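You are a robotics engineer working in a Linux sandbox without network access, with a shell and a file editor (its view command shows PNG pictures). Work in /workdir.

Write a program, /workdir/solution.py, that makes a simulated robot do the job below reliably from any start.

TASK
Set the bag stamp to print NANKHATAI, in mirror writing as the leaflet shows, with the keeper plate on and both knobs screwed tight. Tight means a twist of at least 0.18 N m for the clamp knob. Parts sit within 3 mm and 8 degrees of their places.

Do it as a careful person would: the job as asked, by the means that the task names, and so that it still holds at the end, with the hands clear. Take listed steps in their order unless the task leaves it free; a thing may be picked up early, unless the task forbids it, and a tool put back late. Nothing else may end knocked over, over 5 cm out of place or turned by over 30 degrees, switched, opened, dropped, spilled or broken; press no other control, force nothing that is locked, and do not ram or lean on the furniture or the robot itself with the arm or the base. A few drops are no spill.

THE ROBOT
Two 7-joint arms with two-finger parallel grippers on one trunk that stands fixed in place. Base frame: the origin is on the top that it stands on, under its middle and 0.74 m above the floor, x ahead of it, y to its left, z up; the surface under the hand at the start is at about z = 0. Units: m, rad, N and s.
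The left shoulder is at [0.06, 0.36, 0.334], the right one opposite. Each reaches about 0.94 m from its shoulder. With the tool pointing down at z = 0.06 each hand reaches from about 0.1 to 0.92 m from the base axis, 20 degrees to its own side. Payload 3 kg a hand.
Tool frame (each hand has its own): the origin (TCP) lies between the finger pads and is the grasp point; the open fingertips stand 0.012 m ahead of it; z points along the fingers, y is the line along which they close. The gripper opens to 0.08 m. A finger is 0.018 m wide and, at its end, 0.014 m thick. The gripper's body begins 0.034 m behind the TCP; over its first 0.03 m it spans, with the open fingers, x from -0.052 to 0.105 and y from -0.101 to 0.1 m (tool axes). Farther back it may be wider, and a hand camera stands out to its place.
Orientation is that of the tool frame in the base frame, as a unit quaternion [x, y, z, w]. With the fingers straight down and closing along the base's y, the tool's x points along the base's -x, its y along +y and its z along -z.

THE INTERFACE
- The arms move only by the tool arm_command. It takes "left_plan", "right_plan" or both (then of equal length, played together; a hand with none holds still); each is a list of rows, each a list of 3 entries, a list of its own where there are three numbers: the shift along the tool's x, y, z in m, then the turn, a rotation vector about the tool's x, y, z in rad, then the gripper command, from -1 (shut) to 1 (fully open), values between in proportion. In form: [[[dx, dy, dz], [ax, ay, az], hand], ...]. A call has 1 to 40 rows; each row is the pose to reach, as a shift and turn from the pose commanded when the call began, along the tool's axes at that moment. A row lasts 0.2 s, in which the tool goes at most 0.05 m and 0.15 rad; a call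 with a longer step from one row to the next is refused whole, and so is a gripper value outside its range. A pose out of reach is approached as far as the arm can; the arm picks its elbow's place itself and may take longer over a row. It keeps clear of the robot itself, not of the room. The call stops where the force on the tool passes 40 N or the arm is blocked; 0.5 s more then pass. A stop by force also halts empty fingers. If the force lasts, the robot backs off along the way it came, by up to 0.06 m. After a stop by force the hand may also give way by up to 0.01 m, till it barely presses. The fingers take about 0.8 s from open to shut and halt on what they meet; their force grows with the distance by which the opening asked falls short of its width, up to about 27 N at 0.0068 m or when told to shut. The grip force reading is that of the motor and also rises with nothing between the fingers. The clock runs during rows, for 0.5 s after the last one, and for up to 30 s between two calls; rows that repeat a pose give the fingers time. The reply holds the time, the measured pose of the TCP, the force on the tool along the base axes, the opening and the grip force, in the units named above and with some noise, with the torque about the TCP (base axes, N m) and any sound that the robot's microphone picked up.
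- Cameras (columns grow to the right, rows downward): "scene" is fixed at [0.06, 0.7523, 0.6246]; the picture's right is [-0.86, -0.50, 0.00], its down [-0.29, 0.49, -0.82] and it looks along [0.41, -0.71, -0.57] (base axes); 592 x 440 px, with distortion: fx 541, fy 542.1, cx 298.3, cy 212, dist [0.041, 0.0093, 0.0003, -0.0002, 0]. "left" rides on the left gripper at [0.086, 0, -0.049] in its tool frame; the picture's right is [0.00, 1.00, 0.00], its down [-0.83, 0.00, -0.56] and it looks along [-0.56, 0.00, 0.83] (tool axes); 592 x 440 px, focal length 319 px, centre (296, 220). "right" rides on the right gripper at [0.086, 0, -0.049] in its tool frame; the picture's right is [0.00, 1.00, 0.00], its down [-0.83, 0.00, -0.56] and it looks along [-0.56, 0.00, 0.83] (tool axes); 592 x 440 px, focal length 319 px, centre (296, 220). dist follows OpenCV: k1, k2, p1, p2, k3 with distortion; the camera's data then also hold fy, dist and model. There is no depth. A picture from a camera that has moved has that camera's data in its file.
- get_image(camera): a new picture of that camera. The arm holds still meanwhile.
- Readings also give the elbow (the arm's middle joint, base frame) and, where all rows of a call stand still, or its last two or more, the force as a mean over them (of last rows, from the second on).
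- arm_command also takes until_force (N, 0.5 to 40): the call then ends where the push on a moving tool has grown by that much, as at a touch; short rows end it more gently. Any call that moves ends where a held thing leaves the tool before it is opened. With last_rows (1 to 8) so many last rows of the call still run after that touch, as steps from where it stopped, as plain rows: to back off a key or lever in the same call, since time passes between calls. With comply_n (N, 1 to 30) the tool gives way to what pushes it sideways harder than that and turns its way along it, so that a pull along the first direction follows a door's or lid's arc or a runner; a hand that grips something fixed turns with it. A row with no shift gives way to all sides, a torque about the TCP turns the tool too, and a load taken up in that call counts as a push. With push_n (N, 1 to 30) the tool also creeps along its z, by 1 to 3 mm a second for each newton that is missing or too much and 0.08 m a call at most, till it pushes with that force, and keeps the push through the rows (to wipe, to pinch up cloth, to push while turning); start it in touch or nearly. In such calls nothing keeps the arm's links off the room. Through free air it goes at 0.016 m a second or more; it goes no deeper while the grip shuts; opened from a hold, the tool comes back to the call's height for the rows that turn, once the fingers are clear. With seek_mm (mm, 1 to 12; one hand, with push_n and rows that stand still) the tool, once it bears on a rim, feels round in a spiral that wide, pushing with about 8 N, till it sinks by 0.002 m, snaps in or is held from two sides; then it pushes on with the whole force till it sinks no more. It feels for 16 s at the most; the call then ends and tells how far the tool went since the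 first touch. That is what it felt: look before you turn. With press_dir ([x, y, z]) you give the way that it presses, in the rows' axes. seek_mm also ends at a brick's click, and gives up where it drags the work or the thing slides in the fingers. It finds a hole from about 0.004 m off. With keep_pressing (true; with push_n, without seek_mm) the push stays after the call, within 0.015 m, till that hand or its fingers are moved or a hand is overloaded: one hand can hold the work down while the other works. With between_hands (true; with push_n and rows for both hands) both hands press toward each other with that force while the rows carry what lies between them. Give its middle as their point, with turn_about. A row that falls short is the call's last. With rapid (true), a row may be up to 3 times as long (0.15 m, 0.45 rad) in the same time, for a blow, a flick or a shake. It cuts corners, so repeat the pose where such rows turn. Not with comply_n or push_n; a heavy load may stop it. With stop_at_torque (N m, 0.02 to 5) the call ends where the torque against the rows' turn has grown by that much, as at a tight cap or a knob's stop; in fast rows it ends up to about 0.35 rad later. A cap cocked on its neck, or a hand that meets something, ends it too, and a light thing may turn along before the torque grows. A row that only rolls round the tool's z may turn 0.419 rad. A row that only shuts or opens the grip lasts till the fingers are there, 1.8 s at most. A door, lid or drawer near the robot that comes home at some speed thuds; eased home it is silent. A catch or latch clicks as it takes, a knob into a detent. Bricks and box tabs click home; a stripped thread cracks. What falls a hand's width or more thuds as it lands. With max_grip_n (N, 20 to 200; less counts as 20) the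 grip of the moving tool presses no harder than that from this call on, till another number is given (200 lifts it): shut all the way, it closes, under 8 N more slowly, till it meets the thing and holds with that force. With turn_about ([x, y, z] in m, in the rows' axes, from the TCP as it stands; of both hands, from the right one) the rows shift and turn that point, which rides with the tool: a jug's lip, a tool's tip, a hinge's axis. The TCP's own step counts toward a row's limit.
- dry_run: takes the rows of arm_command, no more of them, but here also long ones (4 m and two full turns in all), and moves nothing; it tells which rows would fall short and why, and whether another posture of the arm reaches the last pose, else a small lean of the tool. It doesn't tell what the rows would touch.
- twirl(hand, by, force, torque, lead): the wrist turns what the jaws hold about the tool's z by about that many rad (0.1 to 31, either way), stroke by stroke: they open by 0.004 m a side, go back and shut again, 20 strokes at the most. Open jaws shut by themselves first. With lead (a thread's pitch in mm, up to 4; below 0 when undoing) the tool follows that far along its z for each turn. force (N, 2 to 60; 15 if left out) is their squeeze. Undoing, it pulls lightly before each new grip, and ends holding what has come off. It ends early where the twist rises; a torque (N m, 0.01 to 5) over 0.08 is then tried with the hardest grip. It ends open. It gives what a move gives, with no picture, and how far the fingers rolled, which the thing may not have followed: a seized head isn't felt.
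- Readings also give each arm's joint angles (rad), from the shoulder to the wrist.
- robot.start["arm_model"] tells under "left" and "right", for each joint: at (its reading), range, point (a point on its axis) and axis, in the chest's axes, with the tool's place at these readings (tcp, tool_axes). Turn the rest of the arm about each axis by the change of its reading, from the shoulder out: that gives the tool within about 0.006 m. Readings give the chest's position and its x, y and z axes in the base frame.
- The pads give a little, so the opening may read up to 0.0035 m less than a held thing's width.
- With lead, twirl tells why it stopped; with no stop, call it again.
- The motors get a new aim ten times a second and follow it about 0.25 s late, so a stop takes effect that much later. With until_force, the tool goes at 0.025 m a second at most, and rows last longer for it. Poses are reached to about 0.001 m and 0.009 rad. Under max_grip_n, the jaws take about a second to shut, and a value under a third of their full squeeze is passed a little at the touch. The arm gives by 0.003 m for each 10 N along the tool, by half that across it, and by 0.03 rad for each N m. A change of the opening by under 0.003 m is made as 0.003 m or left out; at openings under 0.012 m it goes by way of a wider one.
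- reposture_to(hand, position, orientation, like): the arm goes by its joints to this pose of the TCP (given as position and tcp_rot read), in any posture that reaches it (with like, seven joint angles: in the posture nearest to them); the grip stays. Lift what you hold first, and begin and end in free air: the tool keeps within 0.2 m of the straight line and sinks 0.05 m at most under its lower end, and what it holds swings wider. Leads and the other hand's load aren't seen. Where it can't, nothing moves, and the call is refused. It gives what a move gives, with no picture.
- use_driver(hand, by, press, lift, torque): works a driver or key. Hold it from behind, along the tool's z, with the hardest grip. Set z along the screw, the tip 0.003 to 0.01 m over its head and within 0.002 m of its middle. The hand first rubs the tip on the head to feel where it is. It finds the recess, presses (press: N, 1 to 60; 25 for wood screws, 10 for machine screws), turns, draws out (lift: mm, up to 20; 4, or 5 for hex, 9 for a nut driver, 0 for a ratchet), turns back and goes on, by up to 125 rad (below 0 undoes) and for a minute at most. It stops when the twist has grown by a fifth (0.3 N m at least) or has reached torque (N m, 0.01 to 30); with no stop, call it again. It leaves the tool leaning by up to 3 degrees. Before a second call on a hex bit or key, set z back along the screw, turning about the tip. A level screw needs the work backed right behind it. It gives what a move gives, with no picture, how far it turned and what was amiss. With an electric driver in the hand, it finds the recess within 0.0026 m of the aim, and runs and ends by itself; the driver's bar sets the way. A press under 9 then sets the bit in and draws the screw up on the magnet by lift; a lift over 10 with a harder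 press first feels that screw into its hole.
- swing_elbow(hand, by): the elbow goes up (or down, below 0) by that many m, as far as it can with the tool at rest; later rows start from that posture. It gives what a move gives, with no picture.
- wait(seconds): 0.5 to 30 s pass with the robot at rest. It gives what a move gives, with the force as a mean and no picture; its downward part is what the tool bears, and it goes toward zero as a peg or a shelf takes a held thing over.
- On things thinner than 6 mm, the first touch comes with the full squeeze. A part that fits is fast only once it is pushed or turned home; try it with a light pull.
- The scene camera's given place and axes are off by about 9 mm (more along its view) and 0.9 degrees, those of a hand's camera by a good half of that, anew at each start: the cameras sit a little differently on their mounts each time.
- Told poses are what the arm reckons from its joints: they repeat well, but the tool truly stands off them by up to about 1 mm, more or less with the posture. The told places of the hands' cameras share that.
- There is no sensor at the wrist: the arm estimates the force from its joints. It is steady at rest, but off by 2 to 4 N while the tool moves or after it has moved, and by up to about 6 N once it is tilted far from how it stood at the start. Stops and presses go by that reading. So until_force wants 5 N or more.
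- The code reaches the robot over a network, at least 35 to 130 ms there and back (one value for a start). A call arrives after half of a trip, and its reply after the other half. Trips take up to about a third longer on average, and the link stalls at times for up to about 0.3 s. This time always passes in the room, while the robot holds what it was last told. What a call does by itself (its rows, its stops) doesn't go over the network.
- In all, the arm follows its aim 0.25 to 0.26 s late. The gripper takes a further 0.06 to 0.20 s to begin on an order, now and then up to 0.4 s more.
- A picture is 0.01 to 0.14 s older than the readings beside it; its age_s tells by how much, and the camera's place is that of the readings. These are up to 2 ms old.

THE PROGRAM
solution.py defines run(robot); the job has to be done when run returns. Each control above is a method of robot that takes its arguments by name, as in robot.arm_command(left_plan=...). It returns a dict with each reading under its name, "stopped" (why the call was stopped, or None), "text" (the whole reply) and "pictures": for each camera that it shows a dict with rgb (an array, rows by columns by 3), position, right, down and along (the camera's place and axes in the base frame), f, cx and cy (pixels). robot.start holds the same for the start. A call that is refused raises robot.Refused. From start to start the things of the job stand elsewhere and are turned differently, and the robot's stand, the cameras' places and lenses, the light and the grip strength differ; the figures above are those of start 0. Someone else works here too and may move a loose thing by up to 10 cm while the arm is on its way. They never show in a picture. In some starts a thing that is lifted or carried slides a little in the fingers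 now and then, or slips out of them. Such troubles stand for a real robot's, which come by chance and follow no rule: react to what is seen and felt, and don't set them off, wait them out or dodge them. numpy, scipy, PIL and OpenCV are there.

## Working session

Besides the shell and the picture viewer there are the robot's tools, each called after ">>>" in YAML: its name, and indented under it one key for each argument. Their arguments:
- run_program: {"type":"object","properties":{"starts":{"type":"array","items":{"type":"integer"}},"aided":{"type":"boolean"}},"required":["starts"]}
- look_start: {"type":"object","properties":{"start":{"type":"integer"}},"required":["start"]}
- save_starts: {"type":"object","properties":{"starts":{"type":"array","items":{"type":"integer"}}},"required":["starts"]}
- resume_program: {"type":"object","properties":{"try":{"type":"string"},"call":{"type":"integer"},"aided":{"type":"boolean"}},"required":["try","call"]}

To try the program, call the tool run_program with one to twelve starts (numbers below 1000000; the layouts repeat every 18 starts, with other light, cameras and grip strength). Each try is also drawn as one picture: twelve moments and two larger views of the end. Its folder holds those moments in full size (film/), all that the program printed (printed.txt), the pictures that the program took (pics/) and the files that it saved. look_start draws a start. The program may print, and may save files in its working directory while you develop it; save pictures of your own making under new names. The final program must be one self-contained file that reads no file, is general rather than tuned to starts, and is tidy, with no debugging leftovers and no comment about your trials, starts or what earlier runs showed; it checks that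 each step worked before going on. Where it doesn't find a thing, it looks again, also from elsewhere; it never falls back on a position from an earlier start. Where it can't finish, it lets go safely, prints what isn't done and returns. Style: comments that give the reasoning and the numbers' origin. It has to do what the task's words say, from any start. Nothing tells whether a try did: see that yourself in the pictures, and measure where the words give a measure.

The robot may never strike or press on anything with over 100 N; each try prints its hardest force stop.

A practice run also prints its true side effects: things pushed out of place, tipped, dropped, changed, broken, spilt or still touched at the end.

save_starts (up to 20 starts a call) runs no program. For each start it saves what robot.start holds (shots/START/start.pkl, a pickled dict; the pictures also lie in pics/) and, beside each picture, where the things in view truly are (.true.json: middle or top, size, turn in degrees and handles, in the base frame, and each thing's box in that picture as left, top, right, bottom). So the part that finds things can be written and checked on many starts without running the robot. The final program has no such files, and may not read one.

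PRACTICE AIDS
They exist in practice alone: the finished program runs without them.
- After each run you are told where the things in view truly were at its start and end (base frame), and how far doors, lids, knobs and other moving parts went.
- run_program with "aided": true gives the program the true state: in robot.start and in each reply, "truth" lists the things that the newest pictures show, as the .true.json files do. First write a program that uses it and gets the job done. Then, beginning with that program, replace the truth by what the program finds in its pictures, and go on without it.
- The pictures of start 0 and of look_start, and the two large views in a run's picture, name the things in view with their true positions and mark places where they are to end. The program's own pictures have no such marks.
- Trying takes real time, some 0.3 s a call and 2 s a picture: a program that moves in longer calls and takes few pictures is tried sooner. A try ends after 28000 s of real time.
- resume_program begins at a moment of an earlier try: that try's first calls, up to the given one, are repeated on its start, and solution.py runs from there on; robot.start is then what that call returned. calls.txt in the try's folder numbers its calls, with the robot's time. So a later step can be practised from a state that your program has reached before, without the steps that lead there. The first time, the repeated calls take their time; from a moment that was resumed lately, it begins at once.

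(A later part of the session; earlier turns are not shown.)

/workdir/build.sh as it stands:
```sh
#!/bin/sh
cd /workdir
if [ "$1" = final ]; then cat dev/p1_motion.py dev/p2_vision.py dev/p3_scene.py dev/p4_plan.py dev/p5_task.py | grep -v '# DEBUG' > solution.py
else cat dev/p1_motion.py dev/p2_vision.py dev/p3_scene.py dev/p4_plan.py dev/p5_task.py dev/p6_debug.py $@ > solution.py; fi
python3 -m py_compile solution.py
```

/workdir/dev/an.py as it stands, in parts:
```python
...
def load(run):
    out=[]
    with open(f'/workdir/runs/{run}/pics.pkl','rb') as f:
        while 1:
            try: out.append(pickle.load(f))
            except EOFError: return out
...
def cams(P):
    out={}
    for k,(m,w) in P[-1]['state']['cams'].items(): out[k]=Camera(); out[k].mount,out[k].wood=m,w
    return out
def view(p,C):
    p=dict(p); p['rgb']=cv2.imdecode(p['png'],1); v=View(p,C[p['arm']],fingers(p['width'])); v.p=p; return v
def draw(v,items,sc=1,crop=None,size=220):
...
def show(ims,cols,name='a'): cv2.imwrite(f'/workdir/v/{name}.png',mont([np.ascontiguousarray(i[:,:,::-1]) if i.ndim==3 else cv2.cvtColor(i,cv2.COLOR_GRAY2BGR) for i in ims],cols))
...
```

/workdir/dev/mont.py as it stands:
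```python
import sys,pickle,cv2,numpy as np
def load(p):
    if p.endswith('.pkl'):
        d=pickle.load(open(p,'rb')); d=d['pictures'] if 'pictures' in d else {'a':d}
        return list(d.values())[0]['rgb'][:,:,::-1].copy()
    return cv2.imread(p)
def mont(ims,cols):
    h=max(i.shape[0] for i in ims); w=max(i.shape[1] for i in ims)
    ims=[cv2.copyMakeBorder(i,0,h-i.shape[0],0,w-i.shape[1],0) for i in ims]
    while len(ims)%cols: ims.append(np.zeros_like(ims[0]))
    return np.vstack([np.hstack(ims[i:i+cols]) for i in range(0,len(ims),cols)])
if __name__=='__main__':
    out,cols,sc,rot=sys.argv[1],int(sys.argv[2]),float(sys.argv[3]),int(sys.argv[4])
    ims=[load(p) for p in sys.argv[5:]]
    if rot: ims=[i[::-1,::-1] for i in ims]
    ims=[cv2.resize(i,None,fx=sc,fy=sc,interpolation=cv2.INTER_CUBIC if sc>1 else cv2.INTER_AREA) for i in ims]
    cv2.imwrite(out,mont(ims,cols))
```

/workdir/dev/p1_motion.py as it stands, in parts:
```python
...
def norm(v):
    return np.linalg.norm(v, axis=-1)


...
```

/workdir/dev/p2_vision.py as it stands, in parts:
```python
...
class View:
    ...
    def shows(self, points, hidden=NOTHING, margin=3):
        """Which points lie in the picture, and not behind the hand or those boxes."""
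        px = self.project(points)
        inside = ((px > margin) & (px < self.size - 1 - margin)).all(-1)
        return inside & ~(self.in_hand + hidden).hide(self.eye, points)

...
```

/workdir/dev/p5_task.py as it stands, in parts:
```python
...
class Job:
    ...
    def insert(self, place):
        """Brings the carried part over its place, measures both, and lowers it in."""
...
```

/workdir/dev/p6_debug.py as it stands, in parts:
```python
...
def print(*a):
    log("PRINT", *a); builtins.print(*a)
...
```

```bash
cd /workdir; sed -n 341,650p dev/p2_vision.py
```

```text
    offsets = np.arange(-reach - 1.5, reach + 1.6, 0.5)
    places = (px[:, None, None] + offsets[:, None, None] * outward[:, None, None]
              + np.array([-1.5, 0, 1.5])[:, None] * tangent[:, None, None])
    colour = sample(view.rgb, places).mean(2)
    step = norm(colour[:, 4:] - colour[:, :-4]) / (norm(colour.mean(1))[:, None] + 30)
    for cue in set(edges.cue[index]) - {""}:
        these = edges.cue[index] == cue
        level = view.amount(cue, places[these]).mean(2)
        fall = np.maximum(level[:, :-4] - level[:, 4:], 0)
        # A map's edge lies a little off where a bright neighbour bleeds over; that of brass by 1.5 px.
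        about = ndimage.maximum_filter1d(fall, 7 if cue == "brass" else 3)
        step[these] = fall * 0.3 if reach > 3 else step[these] * (0.15 + about)
    offsets = offsets[2:-2]
    peak = (step[:, 1:-1] >= step[:, :-2]) & (step[:, 1:-1] > step[:, 2:])
    liked = step[:, 1:-1] * peak * np.exp(-0.5 * (offsets[1:-1] / (reach + 0.5)) ** 2)
    k, rows = liked.argmax(1) + 1, np.arange(len(index))
    left, top, right = step[rows, k - 1], step[rows, k], step[rows, k + 1]
    found = offsets[k] + 0.25 * (right - left) / np.maximum(2 * top - left - right, 1e-9)
    good = liked.max(1) > 0.025
    return index[good], (px + found[:, None] * outward)[good], outward[good], len(index)


def fit_edges(views, shape, place, spread, reaches, others=NOTHING):
    """Robust least squares over a few numbers, all starting at 0, that place a shape in pictures.

    place(numbers) gives the shape's pose, or one for each view; spread tells how far off each
    number may be; others are further boxes that hide edges. Returns the numbers, the share of the
    visible edge points that found their edge, and how many did.
    """
    spread = np.asarray(spread, float)
    poses = lambda x: np.broadcast_to(place(x), (len(views), 4, 4))
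    x = np.zeros(len(spread))
    for reach in reaches:
        # The shape's own boxes are shrunk a little, so that they don't hide their own edges.
        inner = shape.solid.grown(-0.001)
        found = [find_edges(view, shape.edges, T, reach, inner.at(T) + others)
                 for view, T in zip(views, poses(x))]

        def misses(x):
            return np.concatenate([
                np.sum((view.project(carry(T, shape.edges.points[index])) - px) * outward, 1)
                for view, T, (index, px, outward, _) in zip(views, poses(x), found)])

        miss = misses(x)
        J = np.column_stack([(misses(x + d) - miss) / 1e-3 for d in np.diag(spread * 1e-3)])
        change = np.zeros(len(x))
        for scale in np.maximum(reach * np.array([1, 0.5, 0.3, 0.2, 0.2]), 0.5):
            # Neighbouring points err alike, so each counts as good to 1.5 px against the spread.
            weight = 1 / (1 + ((miss + J @ change) / scale) ** 2) ** 2 / 1.5 ** 2
            change = -np.linalg.solve(J.T * weight @ J + np.eye(len(x)), J.T * weight @ miss + x / spread)
        x = x + change * spread
    # An edge counts as found within a pixel, or close up within the shapes' own accuracy.
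    near = [np.full(len(f[0]), max(1, 0.00055 * view.f / norm(view.eye - T[:3, 3])))
            for view, T, f in zip(views, poses(x), found)]
    hits = int(np.sum(np.abs(misses(x)) < np.concatenate(near)))
    return x, hits / max(sum(f[3] for f in found), 1), hits


def fit_level(views, shape, T, reaches, others=NOTHING, spread=(0.008, 0.008, 0.0002, 0.1)):
    """Fits a shape that may slide and turn on its support. Returns the pose, share and hits."""
    about = shift(*shape.middle(T))
    place = lambda x: about @ flat(*x) @ inv(about) @ T
    x, share, hits = fit_edges(views, shape, place, spread, reaches, others)
    return place(x), share, hits


def fit_held(view, shape, held):
    """Where a held thing really is, in tool axes; also the share and number of edge points found.

    The pads fix its side and two of its turns. It may have turned about their axis and slid between
    them, above all downward. One view tells little along the line of sight, so the thing is taken
    to sit as before unless a fit that lets it slide is clearly better.
    """
    down = view.tool[2, :3] * [-1, 0, -1]
    down /= norm(down)
    across = np.cross([0, 1, 0], down)
    if shape.cue == "cream":
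        shape = replace(shape, edges=shape.edges + BEVEL)
    reaches = [16, 10, 6, 4, 3] if shape is PLATE else [6, 4, 3, 2]     # the plate comes very close

    def fit(slid, tilted, spread):
        def moved(x):
            slide = (slid + x[0]) * down + x[1] * across + [0, x[2], 0]
            return shift(*slide) @ twist(np.r_[0, 0, 0, x[3:] + [0, tilted, 0]]) @ held

        x, share, hits = fit_edges([view], shape, lambda x: view.tool @ moved(x), spread, reaches)
        return moved(x), share, hits

    quality = lambda found: found[1] * found[2]
    stayed = fit(0, 0, [0.0005, 0.0003, 0.0007, 0.015, 0.005, 0.015])
    slid = max((fit(by, tilt * DEG, [0.003, 0.002, 0.0007, 0.015, 0.06, 0.015])
                for by in (0, 0.003, 0.006, 0.009) for tilt in (0, -4, 4)), key=quality)
    return slid if quality(slid) > 1.25 * quality(stayed) else stayed


def fit_holder(view, shape, T, others):
    """Refits the holder in a close view. Its dividers show several edges side by side, so the fit
    starts from several places along it."""
    spread = (0.003, 0.003, 0.0003, 0.03)
    fits = [fit_level([view], shape, T @ shift(dx * MM, 0, -T[2, 3]), reaches, others, spread)
            for dx, reaches in ((0, [14, 8, 4, 2, 2]), *[(dx, [5, 3, 2, 2]) for dx in (0, -1.2, 1.2, -2.5, 2.5)])]
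    return max(fits, key=lambda fit: fit[1] * fit[2])


def calibrate(camera, views, T):
    """Finds where the camera sits, and the holder with it, from views of it from all sides."""
    def place(x):
        # Moving the camera on its mount looks the same as moving the holder the other way.
        return [view.T @ inv(view.tool @ MOUNT @ twist(x[:6])) @ T @ flat(*x[6:]) for view in views]

    # The mounts are said to be off by some 5 mm, more along the view, and by half a degree.
    spread = [0.005, 0.005, 0.008] + [0.5 * DEG] * 3 + [0.01, 0.01, 1e-5, 0.06]
    camera.mount = MOUNT
    x, share, _ = fit_edges(views, HOLDER, place, spread, [20, 20, 14, 8, 5, 3, 2, 2])
    camera.mount = MOUNT @ twist(x[:6])
    return T @ flat(*x[6:]), share


# ----------------------------------------------------------------------------------------------
# Finding large things in a map of the table
# ----------------------------------------------------------------------------------------------

CELL = 0.004
GRID = np.stack(np.meshgrid(np.arange(0.06, 0.74, CELL), np.arange(-0.68, 0.72, CELL), indexing="ij"), -1)


def table_map(views, cue, z):
    """A map on the level z from above: 1 where the material is, -1 where not, 0 where unseen."""
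    points = raised(GRID.reshape(-1, 2), z)
    total, weights = np.zeros(len(points)), np.full(len(points), 1e-9)
    for view in views:
        weight = view.shows(points) / norm(points - view.eye) ** 6
        px = view.project(points).reshape(GRID.shape)
        total += weight * (sample(blur(view.maps[cue], 1.2), px).ravel() / 127.5 - 1)
        weights += weight
    return (total / weights).reshape(GRID.shape[:2]).astype(np.float32)


def match_map(image, inside, border, yaws):
    """The place and turn at which the map is high in one rectangle and low in the rest of a larger.

    Both are (x0, x1, y0, y1) in mm. Returns x, y, yaw and a score that is 1 for a perfect match.
    """
    half = int(np.hypot(np.abs(border[:2]).max(), np.abs(border[2:]).max()) * MM / CELL) + 1
    offsets = (np.indices((2 * half + 1,) * 2).transpose(1, 2, 0) - half) * CELL / MM
    best = (0, 0, 0, -1)
    for yaw in yaws:
        x, y = (offsets @ rot(2, yaw)[:2, :2]).transpose(2, 0, 1)
        core, whole = ((x > a) & (x < b) & (y > c) & (y < d) for a, b, c, d in (inside, border))
        kernel = (core / core.sum() - (whole & ~core) / (whole & ~core).sum()) / 2
        score = cv2.filter2D(image, -1, kernel, borderType=cv2.BORDER_CONSTANT)
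        if score.max() > best[3]:
            best = (*GRID[np.unravel_index(score.argmax(), score.shape)], yaw, score.max())
    return best


def find_oblong(views, shape, cue, x, y, z, least=0.4):
    """A thing of one colour with these half sizes and its top at z (mm), or None."""
    *place, yaw, score = match_map(table_map(views, cue, z * MM), (-x, x, -y, y),
                                   (-x - 14, x + 14, -y - 14, y + 14), np.arange(0, 180, 3) * DEG)
    top = shape.edges.points[:, 2].max()
    return flat(*place, z * MM - top, yaw) if score > least else None


def find_plate(views, others=NOTHING):
    """The plate wherever it lies, from views from two sides; or None. It counts as level unless a
    tilt fits clearly better."""
    T = find_oblong(views, PLATE, "brass", 133, 21, 20)
    if T is None:
        return None
    level, tilted = (fit_edges(views, PLATE, lambda x: T @ twist(x), [0.01, 0.01, 0.015, tilt, tilt, 0.06],
                               [24, 16, 10, 6, 4, 3, 2, 2], others) for tilt in (1e-4, 0.1))
    x, share, _ = tilted if tilted[1] > 1.25 * level[1] else level
    return T @ twist(x) if share > 0.45 else None


def find_leaflet(views):
    """The leaflet's foot line: paper behind it, and none before it or to its sides."""
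    x, y, yaw, score = match_map(table_map(views, "grey", 0), (0, 50, -212, 212),
                                 (-24, 50, -260, 260), np.arange(-21, 22, 3) * DEG)
    return flat(x, y, 0, yaw) if score > 0.4 else None


# ----------------------------------------------------------------------------------------------
# Finding blocks and knobs by painting them
# ----------------------------------------------------------------------------------------------

RED_WEIGHT = 2.5    # red is told more surely than cream, whose sides take on the wood's colour


class Patch:
    """A square of a view round a point, `half` mm to each side, at `fine` pixels to the mm.

    `body` and `red` tell for each pixel how it speaks for (1) or against (-1) the shape's colour and
    red; both are 0 outside the picture, behind the hand and on the `known` things. `letter` is what
    it says for a letter's field, which need not be red all over.
    """

    def __init__(self, view, point, cue, half, fine, known=NOTHING):
        self.view, self.size = view, int(2 * half * fine)
        self.scale = fine * view.depth(point) / MM / view.f
        self.origin = view.project(point) - self.size / 2 / self.scale
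        px = self.origin + np.stack(np.meshgrid(*[np.arange(self.size)] * 2), -1) / self.scale
        self.seen = ((px > 0) & (px < view.size - 1)).all(-1).astype(np.float32)
        for corners in (view.in_hand + known.near(point, 0.06)).corners:
            fill_hull(self.seen, self.project(corners), 0)
        self.body, self.red = ((2 * view.amount(c, px) - 1) * self.seen for c in (cue, "red"))
        self.letter = np.maximum(RED_WEIGHT * self.red, self.body).clip(min=-0.5)

    def project(self, points):
        return (self.view.project(points) - self.origin) * self.scale

    def paint(self, shape, T):
        """An image that is 1 on the shape's body and 2 on its letter."""
        image = np.zeros((self.size, self.size), np.uint8)

        def letter():
            for z in np.linspace(BODY_TOP, TYPE_HEIGHT, 3):
                outlines = [self.project(carry(T, raised(line, z) * MM)) for line in shape.glyph]
                cv2.fillPoly(image, [fixed(px) for px in outlines], 2, shift=4)

        faces_camera = carry(inv(T), self.view.eye)[2] > BODY_TOP * MM
        if shape.glyph and not faces_camera:
            letter()
        for part in shape.parts:
            fill_hull(image, self.project(carry(T, part)), 1)
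        if shape.glyph and faces_camera:
            letter()
        return image

    def evidence(self, shape, T):
        """The sum of what speaks for the shape there, and the number of pixels seen of it."""
        image = self.paint(shape, T)
        return np.array([self.body[image == 1].sum() + self.letter[image == 2].sum(),
                         self.seen[image > 0].sum() + 1])


LETTER_FIELD = block_shape([oblong(6.5, 8.5)])

# What a blob of each colour may give away: a block's letter, a block whose letter faces away, a knob.
ANY_LETTER = block_shape([oblong(6, 8)])
SOUGHT = {"red": ANY_LETTER, "pale": replace(ANY_LETTER, mark=(0, 0, 0.013)), "dark": KNOB}

# How a thing may lie, and whether it then leans on something. A block stands, lies on its broad
# side, or on its narrow side with the letter 8 degrees down, as its foot is the wider part.
BLOCK_LIES = ([(np.eye(4), False), (spin(1, np.pi / 2), False), (spin(0, 98 * DEG), False),
               (spin(0, np.pi), False)]
              + [(spin(axis, angle * DEG), True) for axis in (0, 1) for angle in (25, 62, 118)]
              + [(spin(1, np.pi / 2) @ spin(2, angle * DEG), True) for angle in (-28, 28)])
KNOB_LIES = [(np.eye(4), False), (spin(0, np.pi / 2), False), (spin(0, 20 * DEG), True),
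             (spin(0, 40 * DEG), True)]


def guess_poses(view, px, shape, level, known):
    """For each way that the thing at this blob may lie, the pose that matches best and whether it
    leans; the best first."""
    is_block = shape is not KNOB
    patch = Patch(view, view.on_plane(px, level + 0.015), shape.cue, 46 if is_block else 34, 0.8, known)
    steps = np.array(list(itertools.product(range(-7, 8), repeat=2)))
    moved = np.array([np.roll([patch.body, patch.letter], -step, (2, 1)).ravel() for step in steps])
    guesses = []
    for lie, leans in BLOCK_LIES if is_block else KNOB_LIES:
        poses, paintings = [], []
        for yaw in np.arange(0, 360, 10 if is_block else 30) * DEG:
            T = shape.rest(spin(2, yaw) @ lie, level)
            mark = carry(T, shape.mark)
            poses.append(shift(*view.on_plane(px, mark[2]) - mark) @ T)
            image = patch.paint(shape, poses[-1])
            paintings.append(np.ravel([image == 1, image == 2]))
        scores = np.array(paintings, np.float32) @ moved.T
        k, step = np.unravel_index(scores.argmax(), scores.shape)
        mark = carry(poses[k], shape.mark)
        T = shift(*view.on_plane(px + steps[step] / patch.scale, mark[2]) - mark) @ poses[k]
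        guesses.append((scores.max(), T, leans))
    return [guess[1:] for guess in sorted(guesses, key=lambda guess: -guess[0])]


def fit_lying(views, shape, T, level, leans, reaches, others=NOTHING):
    """Fits a small thing that touches the level; only a leaning one may change its tilt."""
    about, tilt = shift(*shape.middle(T)), 0.2 if leans else 1e-4
    place = lambda x: shape.rest(about @ twist(np.r_[x[:2], 0, x[2:]]) @ inv(about) @ T, level)
    x, share, hits = fit_edges(views, shape, place, [0.003, 0.003, tilt, tilt, 0.15], reaches, others)
    return place(x), share, hits


def read_letter(views, T):
    """The letter whose outline correlates best with the red on a block, and the block's pose with
    that letter's top toward +y; also that correlation and its lead over the next best reading.

    Pictures disagree by up to a millimetre, so each may shift by that much.
    """
    readings = [(letter, turned) for letter in BLOCKS
                for turned in ([T] if letter in SAME_UPSIDE_DOWN else [T, T @ HALF_TURN])]
    scores, weights = np.zeros(len(readings)), 1e-9
    for view in views:
        patch = Patch(view, carry(T, BLANK.mark), "cream", 18, 3)
        field = (patch.paint(LETTER_FIELD, T) == 2) & (patch.seen > 0)
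        if field.sum() < 0.7 * (patch.paint(LETTER_FIELD, T) == 2).sum() + 100:
            continue
        drawn = [blur((patch.paint(BLOCKS[letter], turned) == 2).astype(np.float32), patch.scale)[field]
                 for letter, turned in readings]
        shown = [np.roll(patch.red, step, (0, 1))[field]
                 for step in itertools.product(range(-4, 5), repeat=2)]
        drawn, shown = (a - a.mean(1, keepdims=True) for a in map(np.array, (drawn, shown)))
        weight = field.sum() / patch.scale ** 2
        scores += weight * (drawn @ shown.T / (np.outer(norm(drawn), norm(shown)) + 1e-6)).max(1)
        weights += weight
    second, best = np.argsort(scores)[-2:]
    return *readings[best], scores[best] / weights, (scores[best] - scores[second]) / weights
## Physics (run 006)
Insert with truth works (until_force 6, step 2mm); after a force stop "the commanded pose now lies on the row's line, as far along as the tool got". Grip widths read: block y 18.4-18.7, plate 41.5, knob 24.8-25.2.
Start 0 has slips (block slid 3.5mm, plate 2mm). Knob: touches thread with its bottom at z=28, seated z=22; pitch 1mm, ~38 rad; twirl(by=20,torque=.25,lead=1) does ~17 rad in 60 s; stopped='the twist at the wrist rose to the torque asked for'; ends open (39mm). Holder heavy: did not turn at .25 Nm, drifted 3mm. Holder sides reflect wood.
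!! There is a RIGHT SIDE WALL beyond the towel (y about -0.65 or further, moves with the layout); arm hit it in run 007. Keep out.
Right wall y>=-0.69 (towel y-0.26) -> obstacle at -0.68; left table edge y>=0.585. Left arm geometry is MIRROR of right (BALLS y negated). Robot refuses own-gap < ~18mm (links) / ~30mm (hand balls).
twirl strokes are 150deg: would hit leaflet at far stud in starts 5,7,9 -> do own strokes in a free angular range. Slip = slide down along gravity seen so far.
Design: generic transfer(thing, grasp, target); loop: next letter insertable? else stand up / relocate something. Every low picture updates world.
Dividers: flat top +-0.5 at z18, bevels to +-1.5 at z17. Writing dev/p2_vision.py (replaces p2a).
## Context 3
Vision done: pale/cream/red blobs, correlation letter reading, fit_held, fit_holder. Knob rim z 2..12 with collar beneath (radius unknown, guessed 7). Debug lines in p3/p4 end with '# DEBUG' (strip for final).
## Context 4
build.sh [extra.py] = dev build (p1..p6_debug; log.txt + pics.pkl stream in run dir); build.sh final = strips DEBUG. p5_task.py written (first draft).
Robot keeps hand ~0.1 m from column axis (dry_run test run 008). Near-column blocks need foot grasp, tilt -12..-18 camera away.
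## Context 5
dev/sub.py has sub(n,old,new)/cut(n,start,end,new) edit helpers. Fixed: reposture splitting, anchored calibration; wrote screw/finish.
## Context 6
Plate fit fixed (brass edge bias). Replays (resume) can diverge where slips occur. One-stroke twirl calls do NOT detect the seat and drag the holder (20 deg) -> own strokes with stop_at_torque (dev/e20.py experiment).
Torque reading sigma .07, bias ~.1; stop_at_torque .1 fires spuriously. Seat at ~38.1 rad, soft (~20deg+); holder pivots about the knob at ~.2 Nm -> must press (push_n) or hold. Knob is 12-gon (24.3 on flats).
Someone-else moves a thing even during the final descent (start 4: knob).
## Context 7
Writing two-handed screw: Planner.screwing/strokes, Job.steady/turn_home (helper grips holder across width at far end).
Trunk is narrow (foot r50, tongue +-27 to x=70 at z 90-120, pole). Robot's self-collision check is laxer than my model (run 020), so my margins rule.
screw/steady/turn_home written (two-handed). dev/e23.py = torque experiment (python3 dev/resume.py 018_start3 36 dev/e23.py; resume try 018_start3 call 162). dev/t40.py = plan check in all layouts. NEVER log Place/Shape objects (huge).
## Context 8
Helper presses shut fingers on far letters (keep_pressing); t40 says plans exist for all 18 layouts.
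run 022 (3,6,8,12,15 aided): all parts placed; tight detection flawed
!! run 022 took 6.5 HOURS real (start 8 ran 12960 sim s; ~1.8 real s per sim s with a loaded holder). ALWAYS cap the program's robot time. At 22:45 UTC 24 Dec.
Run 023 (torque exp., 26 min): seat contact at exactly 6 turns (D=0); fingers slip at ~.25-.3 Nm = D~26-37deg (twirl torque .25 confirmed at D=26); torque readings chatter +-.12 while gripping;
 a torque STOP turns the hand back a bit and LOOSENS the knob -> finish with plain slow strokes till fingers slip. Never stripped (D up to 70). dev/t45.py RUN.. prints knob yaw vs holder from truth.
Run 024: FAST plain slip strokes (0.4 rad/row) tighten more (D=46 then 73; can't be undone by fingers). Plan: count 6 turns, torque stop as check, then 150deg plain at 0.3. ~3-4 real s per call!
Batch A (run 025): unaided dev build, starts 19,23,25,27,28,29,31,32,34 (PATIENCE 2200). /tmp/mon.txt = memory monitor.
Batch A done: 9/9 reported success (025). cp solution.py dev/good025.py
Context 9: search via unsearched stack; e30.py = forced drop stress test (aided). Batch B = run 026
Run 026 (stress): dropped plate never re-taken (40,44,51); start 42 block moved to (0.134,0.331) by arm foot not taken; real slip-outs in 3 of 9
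```

```bash
cd /workdir; cat lg.sh; cat dev/resume.py; for d in runs/025_* runs/026_*; do echo == $d; grep -h -E "PRINT|TESTDROP" $d/log.txt | cut -c1-150 | head -12; done
```

```text
#!/bin/sh
# lg.sh rundir [pattern to drop]
grep -v "^\[[0-9]* [0-9]*s\] \(pic\|  checks\|  count\)" /workdir/runs/$1/log.txt | sed 's/stopped in row [0-9]* ([a-z]* hand): the force on the tool changed by as much as was asked; the commanded pose now lies on the row.s line, as far along as the tool got/TOUCH/; s/\[([0-9-]*, [0-9.-]*, [0-9.]*, [0-9]*), (.*$//' | uniq | cut -c1-200
# python3 dev/resume.py RUN PIC : builds solution.py so that it goes on from the state saved with that picture; prints the call number
import sys,pickle,base64,subprocess
run,i=sys.argv[1],int(sys.argv[2]); out=[]
with open(f'/workdir/runs/{run}/pics.pkl','rb') as f:
    for _ in range(i+1): p=pickle.load(f)
st=p['state']
open('/workdir/dev/_res.py','w').write(f'''
import base64
_ST = pickle.loads(base64.b64decode({base64.b64encode(pickle.dumps(st))!r}))
def _survey(job):
    sc, st = job.scene, _ST; SH = {{**BLOCKS, "blank": BLANK, "knob": KNOB, "plate": PLATE}}; PL = {{p.name: p for p in job.places}}
    un = lambda t: t and Thing(SH[t[0]], *t[1:])
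    for k, v in st["large"].items(): setattr(sc, k, v)
    sc.cloth = Boxes(*st["boxes"]["cloth"])
    if "rests" in st["boxes"]: R = st["boxes"]["rests"][0]; sc.plate_home = pose(R[:, :3, 3].mean(0) + [0, 0, .006], R[0, :3, :3])
    sc.plate = un(st["plate"]); sc.loose = [un(t) for t in st["loose"]]; sc.fitted = {{PL[k]: un(t) for k, t in st["fitted"].items()}}
    job.tight = [PL[k] for k in st.get("tight", [])]
    for k, (m, w) in st["cams"].items(): job.cameras[k].mount, job.cameras[k].wood = m, w
    job.arm = job.left if {p['arm']!r} == "left" else job.right
    for a in (job.left, job.right): a.opening = a.width
    if st["carried"]:
        job.carried = un(st["carried"]); job.width = job.arm.width; job.arm.opening = 0; job.hold(st["held"])
    _D["seen"] = 1; _D["last"] = []
Job.survey = _survey
''')
subprocess.run(['/workdir/build.sh','dev/_res.py']+sys.argv[3:])
line=[l for l in open(f'/workdir/runs/{run}/log.txt') if f' pic {i} ' in l][0]; print(line.strip())
n=sum(' pic ' in l for l in open(f'/workdir/runs/{run}/log.txt')); g=[l.split()[0] for l in open(f'/workdir/runs/{run}/calls.txt') if 'get_image' in l]; print('RESUME AT CALL',g[len(g)-n+i])
== runs/025_start19
[613 910s] PRINT The stamp is set to print NANKHATAI.
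== runs/025_start23
[650 1012s] PRINT The stamp is set to print NANKHATAI.
== runs/025_start25
[212 336s] PRINT nothing can be taken for letter 4 (K)
[263 433s] PRINT nothing can be taken for letter 4 (K)
[609 1032s] PRINT nothing can be taken for knob 2
[752 1271s] PRINT The stamp is set to print NANKHATAI.
== runs/025_start27
[198 321s] PRINT the left arm was stopped on its way: stopped (left hand): the held thing left the tool; the commanded pose is now the measured one
[199 322s] PRINT the block was lost on the way
[1088 1594s] PRINT The stamp is set to print NANKHATAI.
== runs/025_start28
[191 328s] PRINT the left arm finds no way to [0.19 0.14 0.07]
[201 350s] PRINT the left arm finds no way to [0.19 0.14 0.07]
[520 802s] PRINT the knob isn't where it was
[792 1252s] PRINT The stamp is set to print NANKHATAI.
== runs/025_start29
[715 1116s] PRINT The stamp is set to print NANKHATAI.
== runs/025_start31
[315 438s] PRINT the left arm refuses reposture_to: it found no way there; nothing moved
[329 460s] PRINT there is no room to take the block that way
[700 1040s] PRINT The stamp is set to print NANKHATAI.
== runs/025_start32
[187 301s] PRINT the hand met something over the block
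[212 342s] PRINT the hand met something over the block
[234 389s] PRINT nothing can be taken for letter 3 (N)
[264 462s] PRINT the right arm refuses reposture_to: it found no way there; nothing moved
[293 514s] PRINT nothing can be taken for letter 3 (N)
[357 637s] PRINT there is no room to take the block that way
[884 1464s] PRINT The stamp is set to print NANKHATAI.
== runs/025_start34
[221 337s] PRINT the block isn't where it was
[755 1183s] PRINT The stamp is set to print NANKHATAI.
== runs/026_start36
[142 246s] PRINT the left arm was stopped on its way: stopped (left hand): the held thing left the tool; the commanded pose is now the measured one
[143 247s] PRINT the block was lost on the way
[449 683s] TESTDROP block A 0.9715722921095193 [ 0.26 -0.07  0.09] in holder [-0.05  0.01  0.09]
[451 686s] PRINT test drop
[452 687s] PRINT the block A was lost on the way
[696 1084s] PRINT knob 1 is stuck short of the plate
[758 1188s] TESTDROP knob 0.4688882024862703 [ 0.38 -0.24  0.09] in holder [ 0.13 -0.08  0.09]
[760 1191s] PRINT test drop
[761 1192s] PRINT the knob was lost on the way
[912 1449s] PRINT The stamp is set to print NANKHATAI.
== runs/026_start38
[216 335s] TESTDROP block A 1.0 [0.28 0.01 0.09] in holder [-0.02 -0.    0.09]
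[218 337s] PRINT test drop
[219 338s] PRINT the block A was lost on the way
[442 659s] TESTDROP knob 0.320801405150403 [ 0.4  -0.08  0.08] in holder [ 0.12 -0.05  0.08]
[444 661s] PRINT test drop
[445 662s] PRINT the knob was lost on the way
[719 1130s] PRINT The stamp is set to print NANKHATAI.
== runs/026_start39
[377 566s] PRINT the left arm was stopped on its way: stopped (left hand): the held thing left the tool; the commanded pose is now the measured one
[378 567s] PRINT the block T was lost on the way
[448 684s] TESTDROP block I 0.923154129650056 [ 0.41 -0.11  0.12] in holder [-0.11 -0.02  0.12]
[450 686s] PRINT test drop
[451 688s] PRINT the block I was lost on the way
[581 888s] TESTDROP knob 0.421044007641977 [ 0.28 -0.25  0.09] in holder [0.04 0.11 0.09]
[583 890s] PRINT test drop
[584 891s] PRINT the knob was lost on the way
[866 1374s] PRINT The stamp is set to print NANKHATAI.
== runs/026_start40
[236 380s] PRINT the block isn't where it was
[253 408s] PRINT there is no room to take the block that way
[523 834s] TESTDROP plate 0.4764543843695508 [ 0.37 -0.08  0.08] in holder [-0.    0.15  0.08]
[525 837s] PRINT test drop
[526 838s] PRINT the plate was lost on the way
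[563 896s] PRINT nothing can be taken for the keeper plate
[599 969s] PRINT nothing can be taken for the keeper plate
[637 1043s] PRINT nothing can be taken for the keeper plate
[677 1120s] PRINT nothing can be taken for the keeper plate
[716 1199s] PRINT nothing can be taken for the keeper plate
[754 1276s] PRINT nothing can be taken for the keeper plate
[793 1354s] PRINT nothing can be taken for the keeper plate
== runs/026_start42
[303 490s] PRINT the block isn't where it was
[358 605s] PRINT the left arm refuses reposture_to: it found no way there; nothing moved
[371 628s] PRINT the left arm refuses reposture_to: it found no way there; nothing moved
[437 729s] PRINT nothing can be taken for letter 3 (N)
[499 848s] PRINT nothing can be taken for letter 3 (N)
[554 957s] PRINT nothing can be taken for letter 3 (N)
[614 1075s] PRINT nothing can be taken for letter 3 (N)
[668 1181s] PRINT nothing can be taken for letter 3 (N)
[668 1181s] PRINT giving up on letter 3 (N)
[669 1187s] PRINT Not done: letter 3 (N) is not on; letter 4 (K) is not on; letter 5 (H) is not on; letter 6 (A) is not on; letter 7 (T) is not on; le
== runs/026_start44
[120 215s] PRINT the left hand is stuck: stopped in row 5 (left hand): the held thing left the tool; the commanded pose is now the measured one
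[121 216s] PRINT the block N was lost on the way
[184 312s] PRINT there is no room to take the block N that way
[436 677s] TESTDROP plate 0.6442205813937882 [ 0.39 -0.28  0.08] in holder [ 0.05 -0.07  0.08]
[438 679s] PRINT test drop
[439 680s] PRINT the plate was lost on the way
[475 739s] PRINT nothing can be taken for the keeper plate
[510 796s] PRINT nothing can be taken for the keeper plate
[550 868s] PRINT nothing can be taken for the keeper plate
[605 961s] PRINT nothing can be taken for the keeper plate
[648 1039s] PRINT nothing can be taken for the keeper plate
[691 1117s] PRINT nothing can be taken for the keeper plate
== runs/026_start48
[95 163s] PRINT there is no room to take the block that way
[181 300s] PRINT there is no room to take the block that way
[220 371s] PRINT the left arm finds no way to [0.18 0.14 0.07]
[261 444s] PRINT the left arm finds no way to [0.18 0.14 0.07]
[444 723s] TESTDROP block A 1.0 [ 0.29 -0.06  0.09] in holder [-0.02  0.    0.09]
[446 726s] PRINT test drop
[447 727s] PRINT the block A was lost on the way
[562 897s] TESTDROP knob 0.310497891185164 [ 0.38 -0.22  0.08] in holder [ 0.13 -0.11  0.08]
[564 899s] PRINT test drop
[565 900s] PRINT the knob was lost on the way
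[817 1318s] PRINT The stamp is set to print NANKHATAI.
== runs/026_start51
[371 561s] PRINT there is no room to take the block that way
[385 584s] PRINT the left arm refuses reposture_to: it found no way there; nothing moved
[570 851s] TESTDROP plate 0.3033802904805658 [ 0.37 -0.11  0.07] in holder [ 0.07 -0.14  0.07]
[572 853s] PRINT test drop
[573 854s] PRINT the plate was lost on the way
[587 880s] PRINT nothing can be taken for the keeper plate
[624 951s] PRINT nothing can be taken for the keeper plate
[661 1021s] PRINT nothing can be taken for the keeper plate
[700 1098s] PRINT nothing can be taken for the keeper plate
[738 1170s] PRINT nothing can be taken for the keeper plate
[776 1241s] PRINT nothing can be taken for the keeper plate
[814 1313s] PRINT nothing can be taken for the keeper plate
== runs/026_start53
[224 345s] TESTDROP block A 0.8964255767338467 [ 0.37 -0.02  0.09] in holder [-0.05 -0.    0.09]
[226 348s] PRINT test drop
[227 349s] PRINT the block A was lost on the way
[558 843s] TESTDROP knob 0.5724786694327283 [ 0.42 -0.04  0.1 ] in holder [-0.07  0.04  0.1 ]
[560 845s] PRINT test drop
[561 846s] PRINT the knob was lost on the way
[695 1056s] PRINT The stamp is set to print NANKHATAI.
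```

```bash
cd /workdir; cat dev/t49.py; cat dev/t45.py; cat dev/an.py
```

```text
import sys; sys.path.insert(0,'/workdir/dev')
from an import *
ims=[]
for s,i in ((40,99),(44,85),(51,104)):
    P=load(f'026_start{s}'); C=cams(P); sc=scene(P[i+2]); ims+=[overlay(P[j],C,1,P[i+2]) for j in (i,i+1)]
    tr=[t for t in P[i]['truth'] if 'plate' in t['name']]; print(tr[0]['centre'],tr[0]['yaw'],tr[0].get('tilt'))
    T=sc.plate.T; print(T[:3,3]*1e3,yaw_of(T)/DEG,np.arccos(T[2,2])/DEG)
    pl=Planner(sc); g=pl.grasps['brass']; print(g.ranked(T,True), lowest(T@g.T,HAND_OUTLINE)[::4]*1e3)
show(ims,4)
import pickle,sys,numpy as np
for run in sys.argv[1:]:
    print(run); last={}
    with open(f'/workdir/runs/{run}/pics.pkl','rb') as f:
        i=0
        while True:
            try: p=pickle.load(f)
            except EOFError: break
            tr=p['truth'] or []; h=[t for t in tr if 'holder' in t['name']]
            if h:
                h=h[0]
                for t in tr:
                    if 'knob' in t['name'] and t['centre'][2]>.025:
                        a=np.radians(h['yaw']); d=np.array(t['centre'][:2])-h['centre'][:2]; x=d@[np.cos(a),np.sin(a)]
                        if abs(abs(x)-.115)<.004:
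                            k=x>0; v=(round((t['yaw']-h['yaw'])%360,1),round(t['centre'][2]*1e3,1))
                            if k not in last or abs(v[0]-last[k][0])>.6: print('  pic',i,'call',p['state']['call'],p['label'],'stud',k,v,'holder',h['yaw'])
                            last[k]=v
            i+=1
# analysis helpers: load a run's picture stream, rebuild scenes, draw overlays
import sys,time,pickle,glob; sys.path.insert(0,'/workdir/dev')
from mont import mont
for f in ('p1_motion','p2_vision','p3_scene','p4_plan','p5_task'): exec(compile(open(f'/workdir/dev/{f}.py').read(),f,'exec'))
np.set_printoptions(precision=2,suppress=True,linewidth=190)
def log(*a): print(*a)
SH={**BLOCKS,'blank':BLANK,'knob':KNOB,'plate':PLATE}; PL={p.name:p for p in places()}
def load(run):
    out=[]
    with open(f'/workdir/runs/{run}/pics.pkl','rb') as f:
        while 1:
            try: out.append(pickle.load(f))
            except EOFError: return out
def unpack(t): return t and Thing(SH[t[0]],*t[1:])
def scene(p):
    st=p['state']; sc=Scene()
    for k,v in st['large'].items(): setattr(sc,k,v)
    sc.cloth=Boxes(*st['boxes']['cloth'])
    sc.plate=unpack(st['plate']); sc.loose=[unpack(t) for t in st['loose']]; sc.fitted={PL[k]:unpack(t) for k,t in st['fitted'].items()}
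    return sc
def cams(P):
    out={}
    for k,(m,w) in P[-1]['state']['cams'].items(): out[k]=Camera(); out[k].mount,out[k].wood=m,w
    return out
def view(p,C):
    p=dict(p); p['rgb']=cv2.imdecode(p['png'],1); v=View(p,C[p['arm']],fingers(p['width'])); v.p=p; return v
def draw(v,items,sc=1,crop=None,size=220):
    im=v.p['rgb'].copy(); o=np.zeros(2)
    if crop is not None:
        o=np.clip(np.rint(v.project(np.array(crop))-size/2),0,np.maximum(v.size-size,0)).astype(int); im=im[o[1]:o[1]+size,o[0]:o[0]+size]
    im=cv2.resize(im,None,fx=sc,fy=sc,interpolation=cv2.INTER_CUBIC if sc>=1 else cv2.INTER_AREA)
    for shape,T,*col in items:
        e=shape.edges; pts=carry(T,e.points); own=((v.eye-pts)/norm(v.eye-pts)[:,None])@T[:3,:3]
        ok=(np.sum(own*e.normal,1)>.12)&(np.sum(own*e.averted,1)<.08)&(v.depth(pts)>.02)
        for q in v.project(pts[ok]): cv2.circle(im,tuple(np.rint((q-o+.5)*sc-.5).astype(int).tolist()),int(sc>1.5),col[0] if col else (0,255,255),-1)
    return im
def overlay(p,C,sc=1,after=None,**k):
    v=view(p,C); s=scene(after or p); st=p['state']
    items=[(t.shape,t.T,(0,255,255) if t.sure else (255,0,255)) for t in s.loose+[s.plate] if t]
    if s.holder is not None: items+=[(POCKETS,s.holder,(0,255,0))]+[(t.shape,s.holder@t.T,(0,128,255)) for t in s.fitted.values()]
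    if st['carried']: items.append((SH[st['carried'][0]],v.tool@(after or p)['state']['held'],(255,255,0)))
    return draw(v,items,sc,**k)
def show(ims,cols,name='a'): cv2.imwrite(f'/workdir/v/{name}.png',mont([np.ascontiguousarray(i[:,:,::-1]) if i.ndim==3 else cv2.cvtColor(i,cv2.COLOR_GRAY2BGR) for i in ims],cols))
class FR: pass
def arms(p,s,sc):
    r=FR(); r.start=pickle.load(open(f'/workdir/shots/{s}/start.pkl','rb')); L,R=Arm(r,'left',sc),Arm(r,'right',sc); L.other,R.other=R,L
    for a,q in zip((L,R),p['state']['q']): a.q=q; a.T=a.aim=a.chain.tool(q)
    return L,R
if __name__=='__main__' and sys.argv[0].endswith('an.py'):
    P=load(sys.argv[1]); C=cams(P); idx=eval('list('+sys.argv[2]+')'); sc=float(sys.argv[4]) if len(sys.argv)>4 else 1; ims=[]
    for i in idx:
        im=draw(view(P[i],C),[],sc) if 'raw' in sys.argv else overlay(P[i],C,sc,P[min(i+1,len(P)-1)] if 'after' in sys.argv else None)
        cv2.putText(im,f"{i} {P[i]['label']}",(5,18),0,0.6,(0,255,0),2); ims.append(im)
    show(ims,int(sys.argv[3]))
```

```bash
cd /workdir; export OMP_NUM_THREADS=1; ./lg.sh 026_start36 | sed -n '/TESTDROP knob/,$p' | cut -c1-170 | head -70; python3 - <<'E'
import sys; sys.path.insert(0,'/workdir/dev')
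from an import *
P=load('026_start36')
for i,p in enumerate(P):
    if p['state']['call']>750:
        print(i,p['label'],[(t['name'],np.round(np.array(t['centre'])*1e3,1),t.get('tilt'),t['yaw']) for t in p['truth'] if 'knob' in t['name']])
E
```

```text
[758 1188s] TESTDROP knob 0.4688882024862703 [ 0.38 -0.24  0.09] in holder [ 0.13 -0.08  0.09]
[760 1191s] PRINT test drop
[761 1192s] PRINT the knob was lost on the way
[767 1202s] find holder 0.94 [-0.14 -0.52 -0.05] -0.18047345360428554
[773 1214s]   new  knob@[ 467. -226.    6.] t0? <kn t180 e[0.1 0.4 0. ]> 
[780 1225s]   new  knob@[ 466. -225.    6.] t0 <kn t180 e[-1.1  0.9  0. ]> 
[780 1225s] take knob [ 0.47 -0.23  0.01] right c0.7 w25/35 tilt -0 roll 0 at [ 0.  0. 16.] low 4.0
[788 1236s] lower None above 0.1 [0.  0.6 1. ]
[794 1244s] held knob 0.91 53 [-0.71 -0.14  1.93] [-0.05  0.56 -0.  ]
[794 1244s] holder 0.86 228 [ 1.95 -0.06  0.01] -0.13588193171244728
[797 1250s] lower TOUCH above 4.2 [ 1.5 -1.3  3. ]
[798 1254s] STOPPED arm_command stopped in row 3 (right hand): it sank and bears again, or is held from two sides; the commanded pose is now the measured one
[798 1254s] seek [ 2.57 -0.61  7.77]
[800 1257s] clock 00:43:02 cpu 89 rss 245
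[802 1258s] holder 0.9 309 [-0.01  1.02  0.17] 0.031350374491522094
[804 1263s] steady right [68.91  0.   53.68] -25.000000000000007
[809 1273s] holder 0.71 478 [-0.79 -0.06 -0.11] -0.10270058738816744
[812 1278s] lower TOUCH above 7.0 [ 0.1 -0.3  1.9]
[813 1280s] pressing [-1.2 -1.1 12.9] [0.82 0.03 0.06]
[819 1286s] holder 0.78 556 [ 0.85 -0.02  0.23] -0.06180168809976721
[819 1286s] knob [(0.9, 63, np.float64(20.9)), (0.91, 64, np.float64(21.2)), (0.43, 30, np.float64(24.7)), (0.34, 24, np.float64(28.1)), (0.41, 29, np.float64(29.3))] [-1
[822 1292s] lower None above -0.3 [0.9 3.5 0.4]
[826 1299s] stroke 2.62 None
[830 1306s] stroke 2.62 None
[834 1313s] stroke 2.62 None
[838 1320s] stroke 2.63 None
[842 1327s] stroke 2.63 None
[846 1334s] stroke 2.63 None
[850 1341s] stroke 2.62 None
[854 1348s] stroke 2.62 None
[858 1355s] stroke 2.62 None
[862 1362s] stroke 2.62 None
[866 1369s] stroke 2.62 None
[870 1375s] stroke 2.62 None
[874 1382s] stroke 2.62 None
[878 1389s] stroke 2.62 None
[882 1396s] stroke 2.62 None
[886 1402s] stroke 2.63 None
[890 1409s] stroke 2.62 None
[894 1417s] stroke 2.62 None
[896 1422s] STOPPED arm_command stopped in row 9 (left hand): the torque grew by the amount asked; the commanded pose is now the measured one
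[898 1426s] stroke 2.62 stopped in row 9 (left hand): the torque grew by the amount 
[900 1429s] clock 00:49:06 cpu 93 rss 245
[902 1432s] stroke 2.62 None
[905 1435s] knob [(0.81, 57, np.float64(20.7)), (0.4, 28, np.float64(22.9)), (0.39, 27, np.float64(26.0)), (0.36, 25, np.float64(28.1)), (0.37, 26, np.float64(28.5))] [-1
[911 1444s] SHORT (np.float64(0.0037651638012340424), np.float64(0.001956596294171652)) [ 0.25  0.17  0.27  2.62  0.55  0.66 -2.6 ] ['time: 1442.8', 'left_grip_width: 0.0
[912 1449s] knob 2 is on
[912 1449s] PRINT The stamp is set to print NANKHATAI.
119 take [('clamp knob', array([ 404., -164.,   28.]), 0, 9.0), ('clamp knob', array([ 275., -372.,   14.]), 0, -4.0)]
120 look [('clamp knob', array([ 404., -164.,   28.]), 0, 9.0), ('clamp knob', array([ 467., -226.,    6.]), 180, -135.0)]
121 look [('clamp knob', array([ 404., -164.,   28.]), 0, 9.0), ('clamp knob', array([ 467., -226.,    6.]), 180, -135.0)]
122 look [('clamp knob', array([ 404., -164.,   28.]), 0, 9.0), ('clamp knob', array([ 467., -226.,    6.]), 180, -135.0)]
123 look [('clamp knob', array([ 404., -164.,   28.]), 0, 9.0), ('clamp knob', array([ 467., -226.,    6.]), 180, -135.0)]
124 look [('clamp knob', array([ 404., -164.,   28.]), 0, 9.0), ('clamp knob', array([ 467., -226.,    6.]), 180, -135.0)]
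125 look [('clamp knob', array([ 404., -164.,   28.]), 0, 9.0), ('clamp knob', array([ 467., -226.,    6.]), 180, -135.0)]
126 take [('clamp knob', array([ 404., -164.,   28.]), 0, 9.0), ('clamp knob', array([ 467., -226.,    6.]), 180, -135.0)]
127 insert [('clamp knob', array([ 404., -164.,   28.]), 0, 9.0), ('clamp knob', array([205., -51.,  89.]), 180, 166.0)]
128 release [('clamp knob', array([ 404., -164.,   28.]), 0, 9.0), ('clamp knob', array([203., -51.,  28.]), 180, 166.0)]
129 steady [('clamp knob', array([ 404., -164.,   28.]), 0, 9.0), ('clamp knob', array([203., -51.,  28.]), 180, 166.0)]
130 screw [('clamp knob', array([ 404., -164.,   28.]), 0, 9.0), ('clamp knob', array([204., -51.,  28.]), 180, 166.0)]
131 screw [('clamp knob', array([ 405., -162.,   28.]), 0, 10.0), ('clamp knob', array([203., -51.,  28.]), 180, 40.0)]
```

```bash
cd /workdir; export OMP_NUM_THREADS=1; cat > dev/t51.py <<'E'
import sys; sys.path.insert(0,'/workdir/dev')
from an import *
P=load('026_start36'); C=cams(P); ims=[]
for i in (119,120,122,123,124,125,126,127,128,130):
    p=P[i]; v=view(p,C)
    for t in p['truth']:
        if 'knob' in t['name'] and (t['tilt']==180 or t['centre'][2]<.02):
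            if v.shows(np.array([t['centre']]))[0]:
                s=int(np.clip(.05*v.f/norm(v.eye-t['centre']),60,200))
                im=draw(v,[],1,crop=t['centre'],size=s); im=cv2.resize(im,(300,300),interpolation=cv2.INTER_CUBIC); im=np.uint8(255*(im/255.)**.6)
                cv2.putText(im,f"{i} t{t['tilt']} d{norm(v.eye-t['centre']):.2f}",(5,18),0,0.6,(0,255,0),2); ims.append(im)
show(ims,5)
E
python3 dev/t51.py
```

```text
(no output)
```

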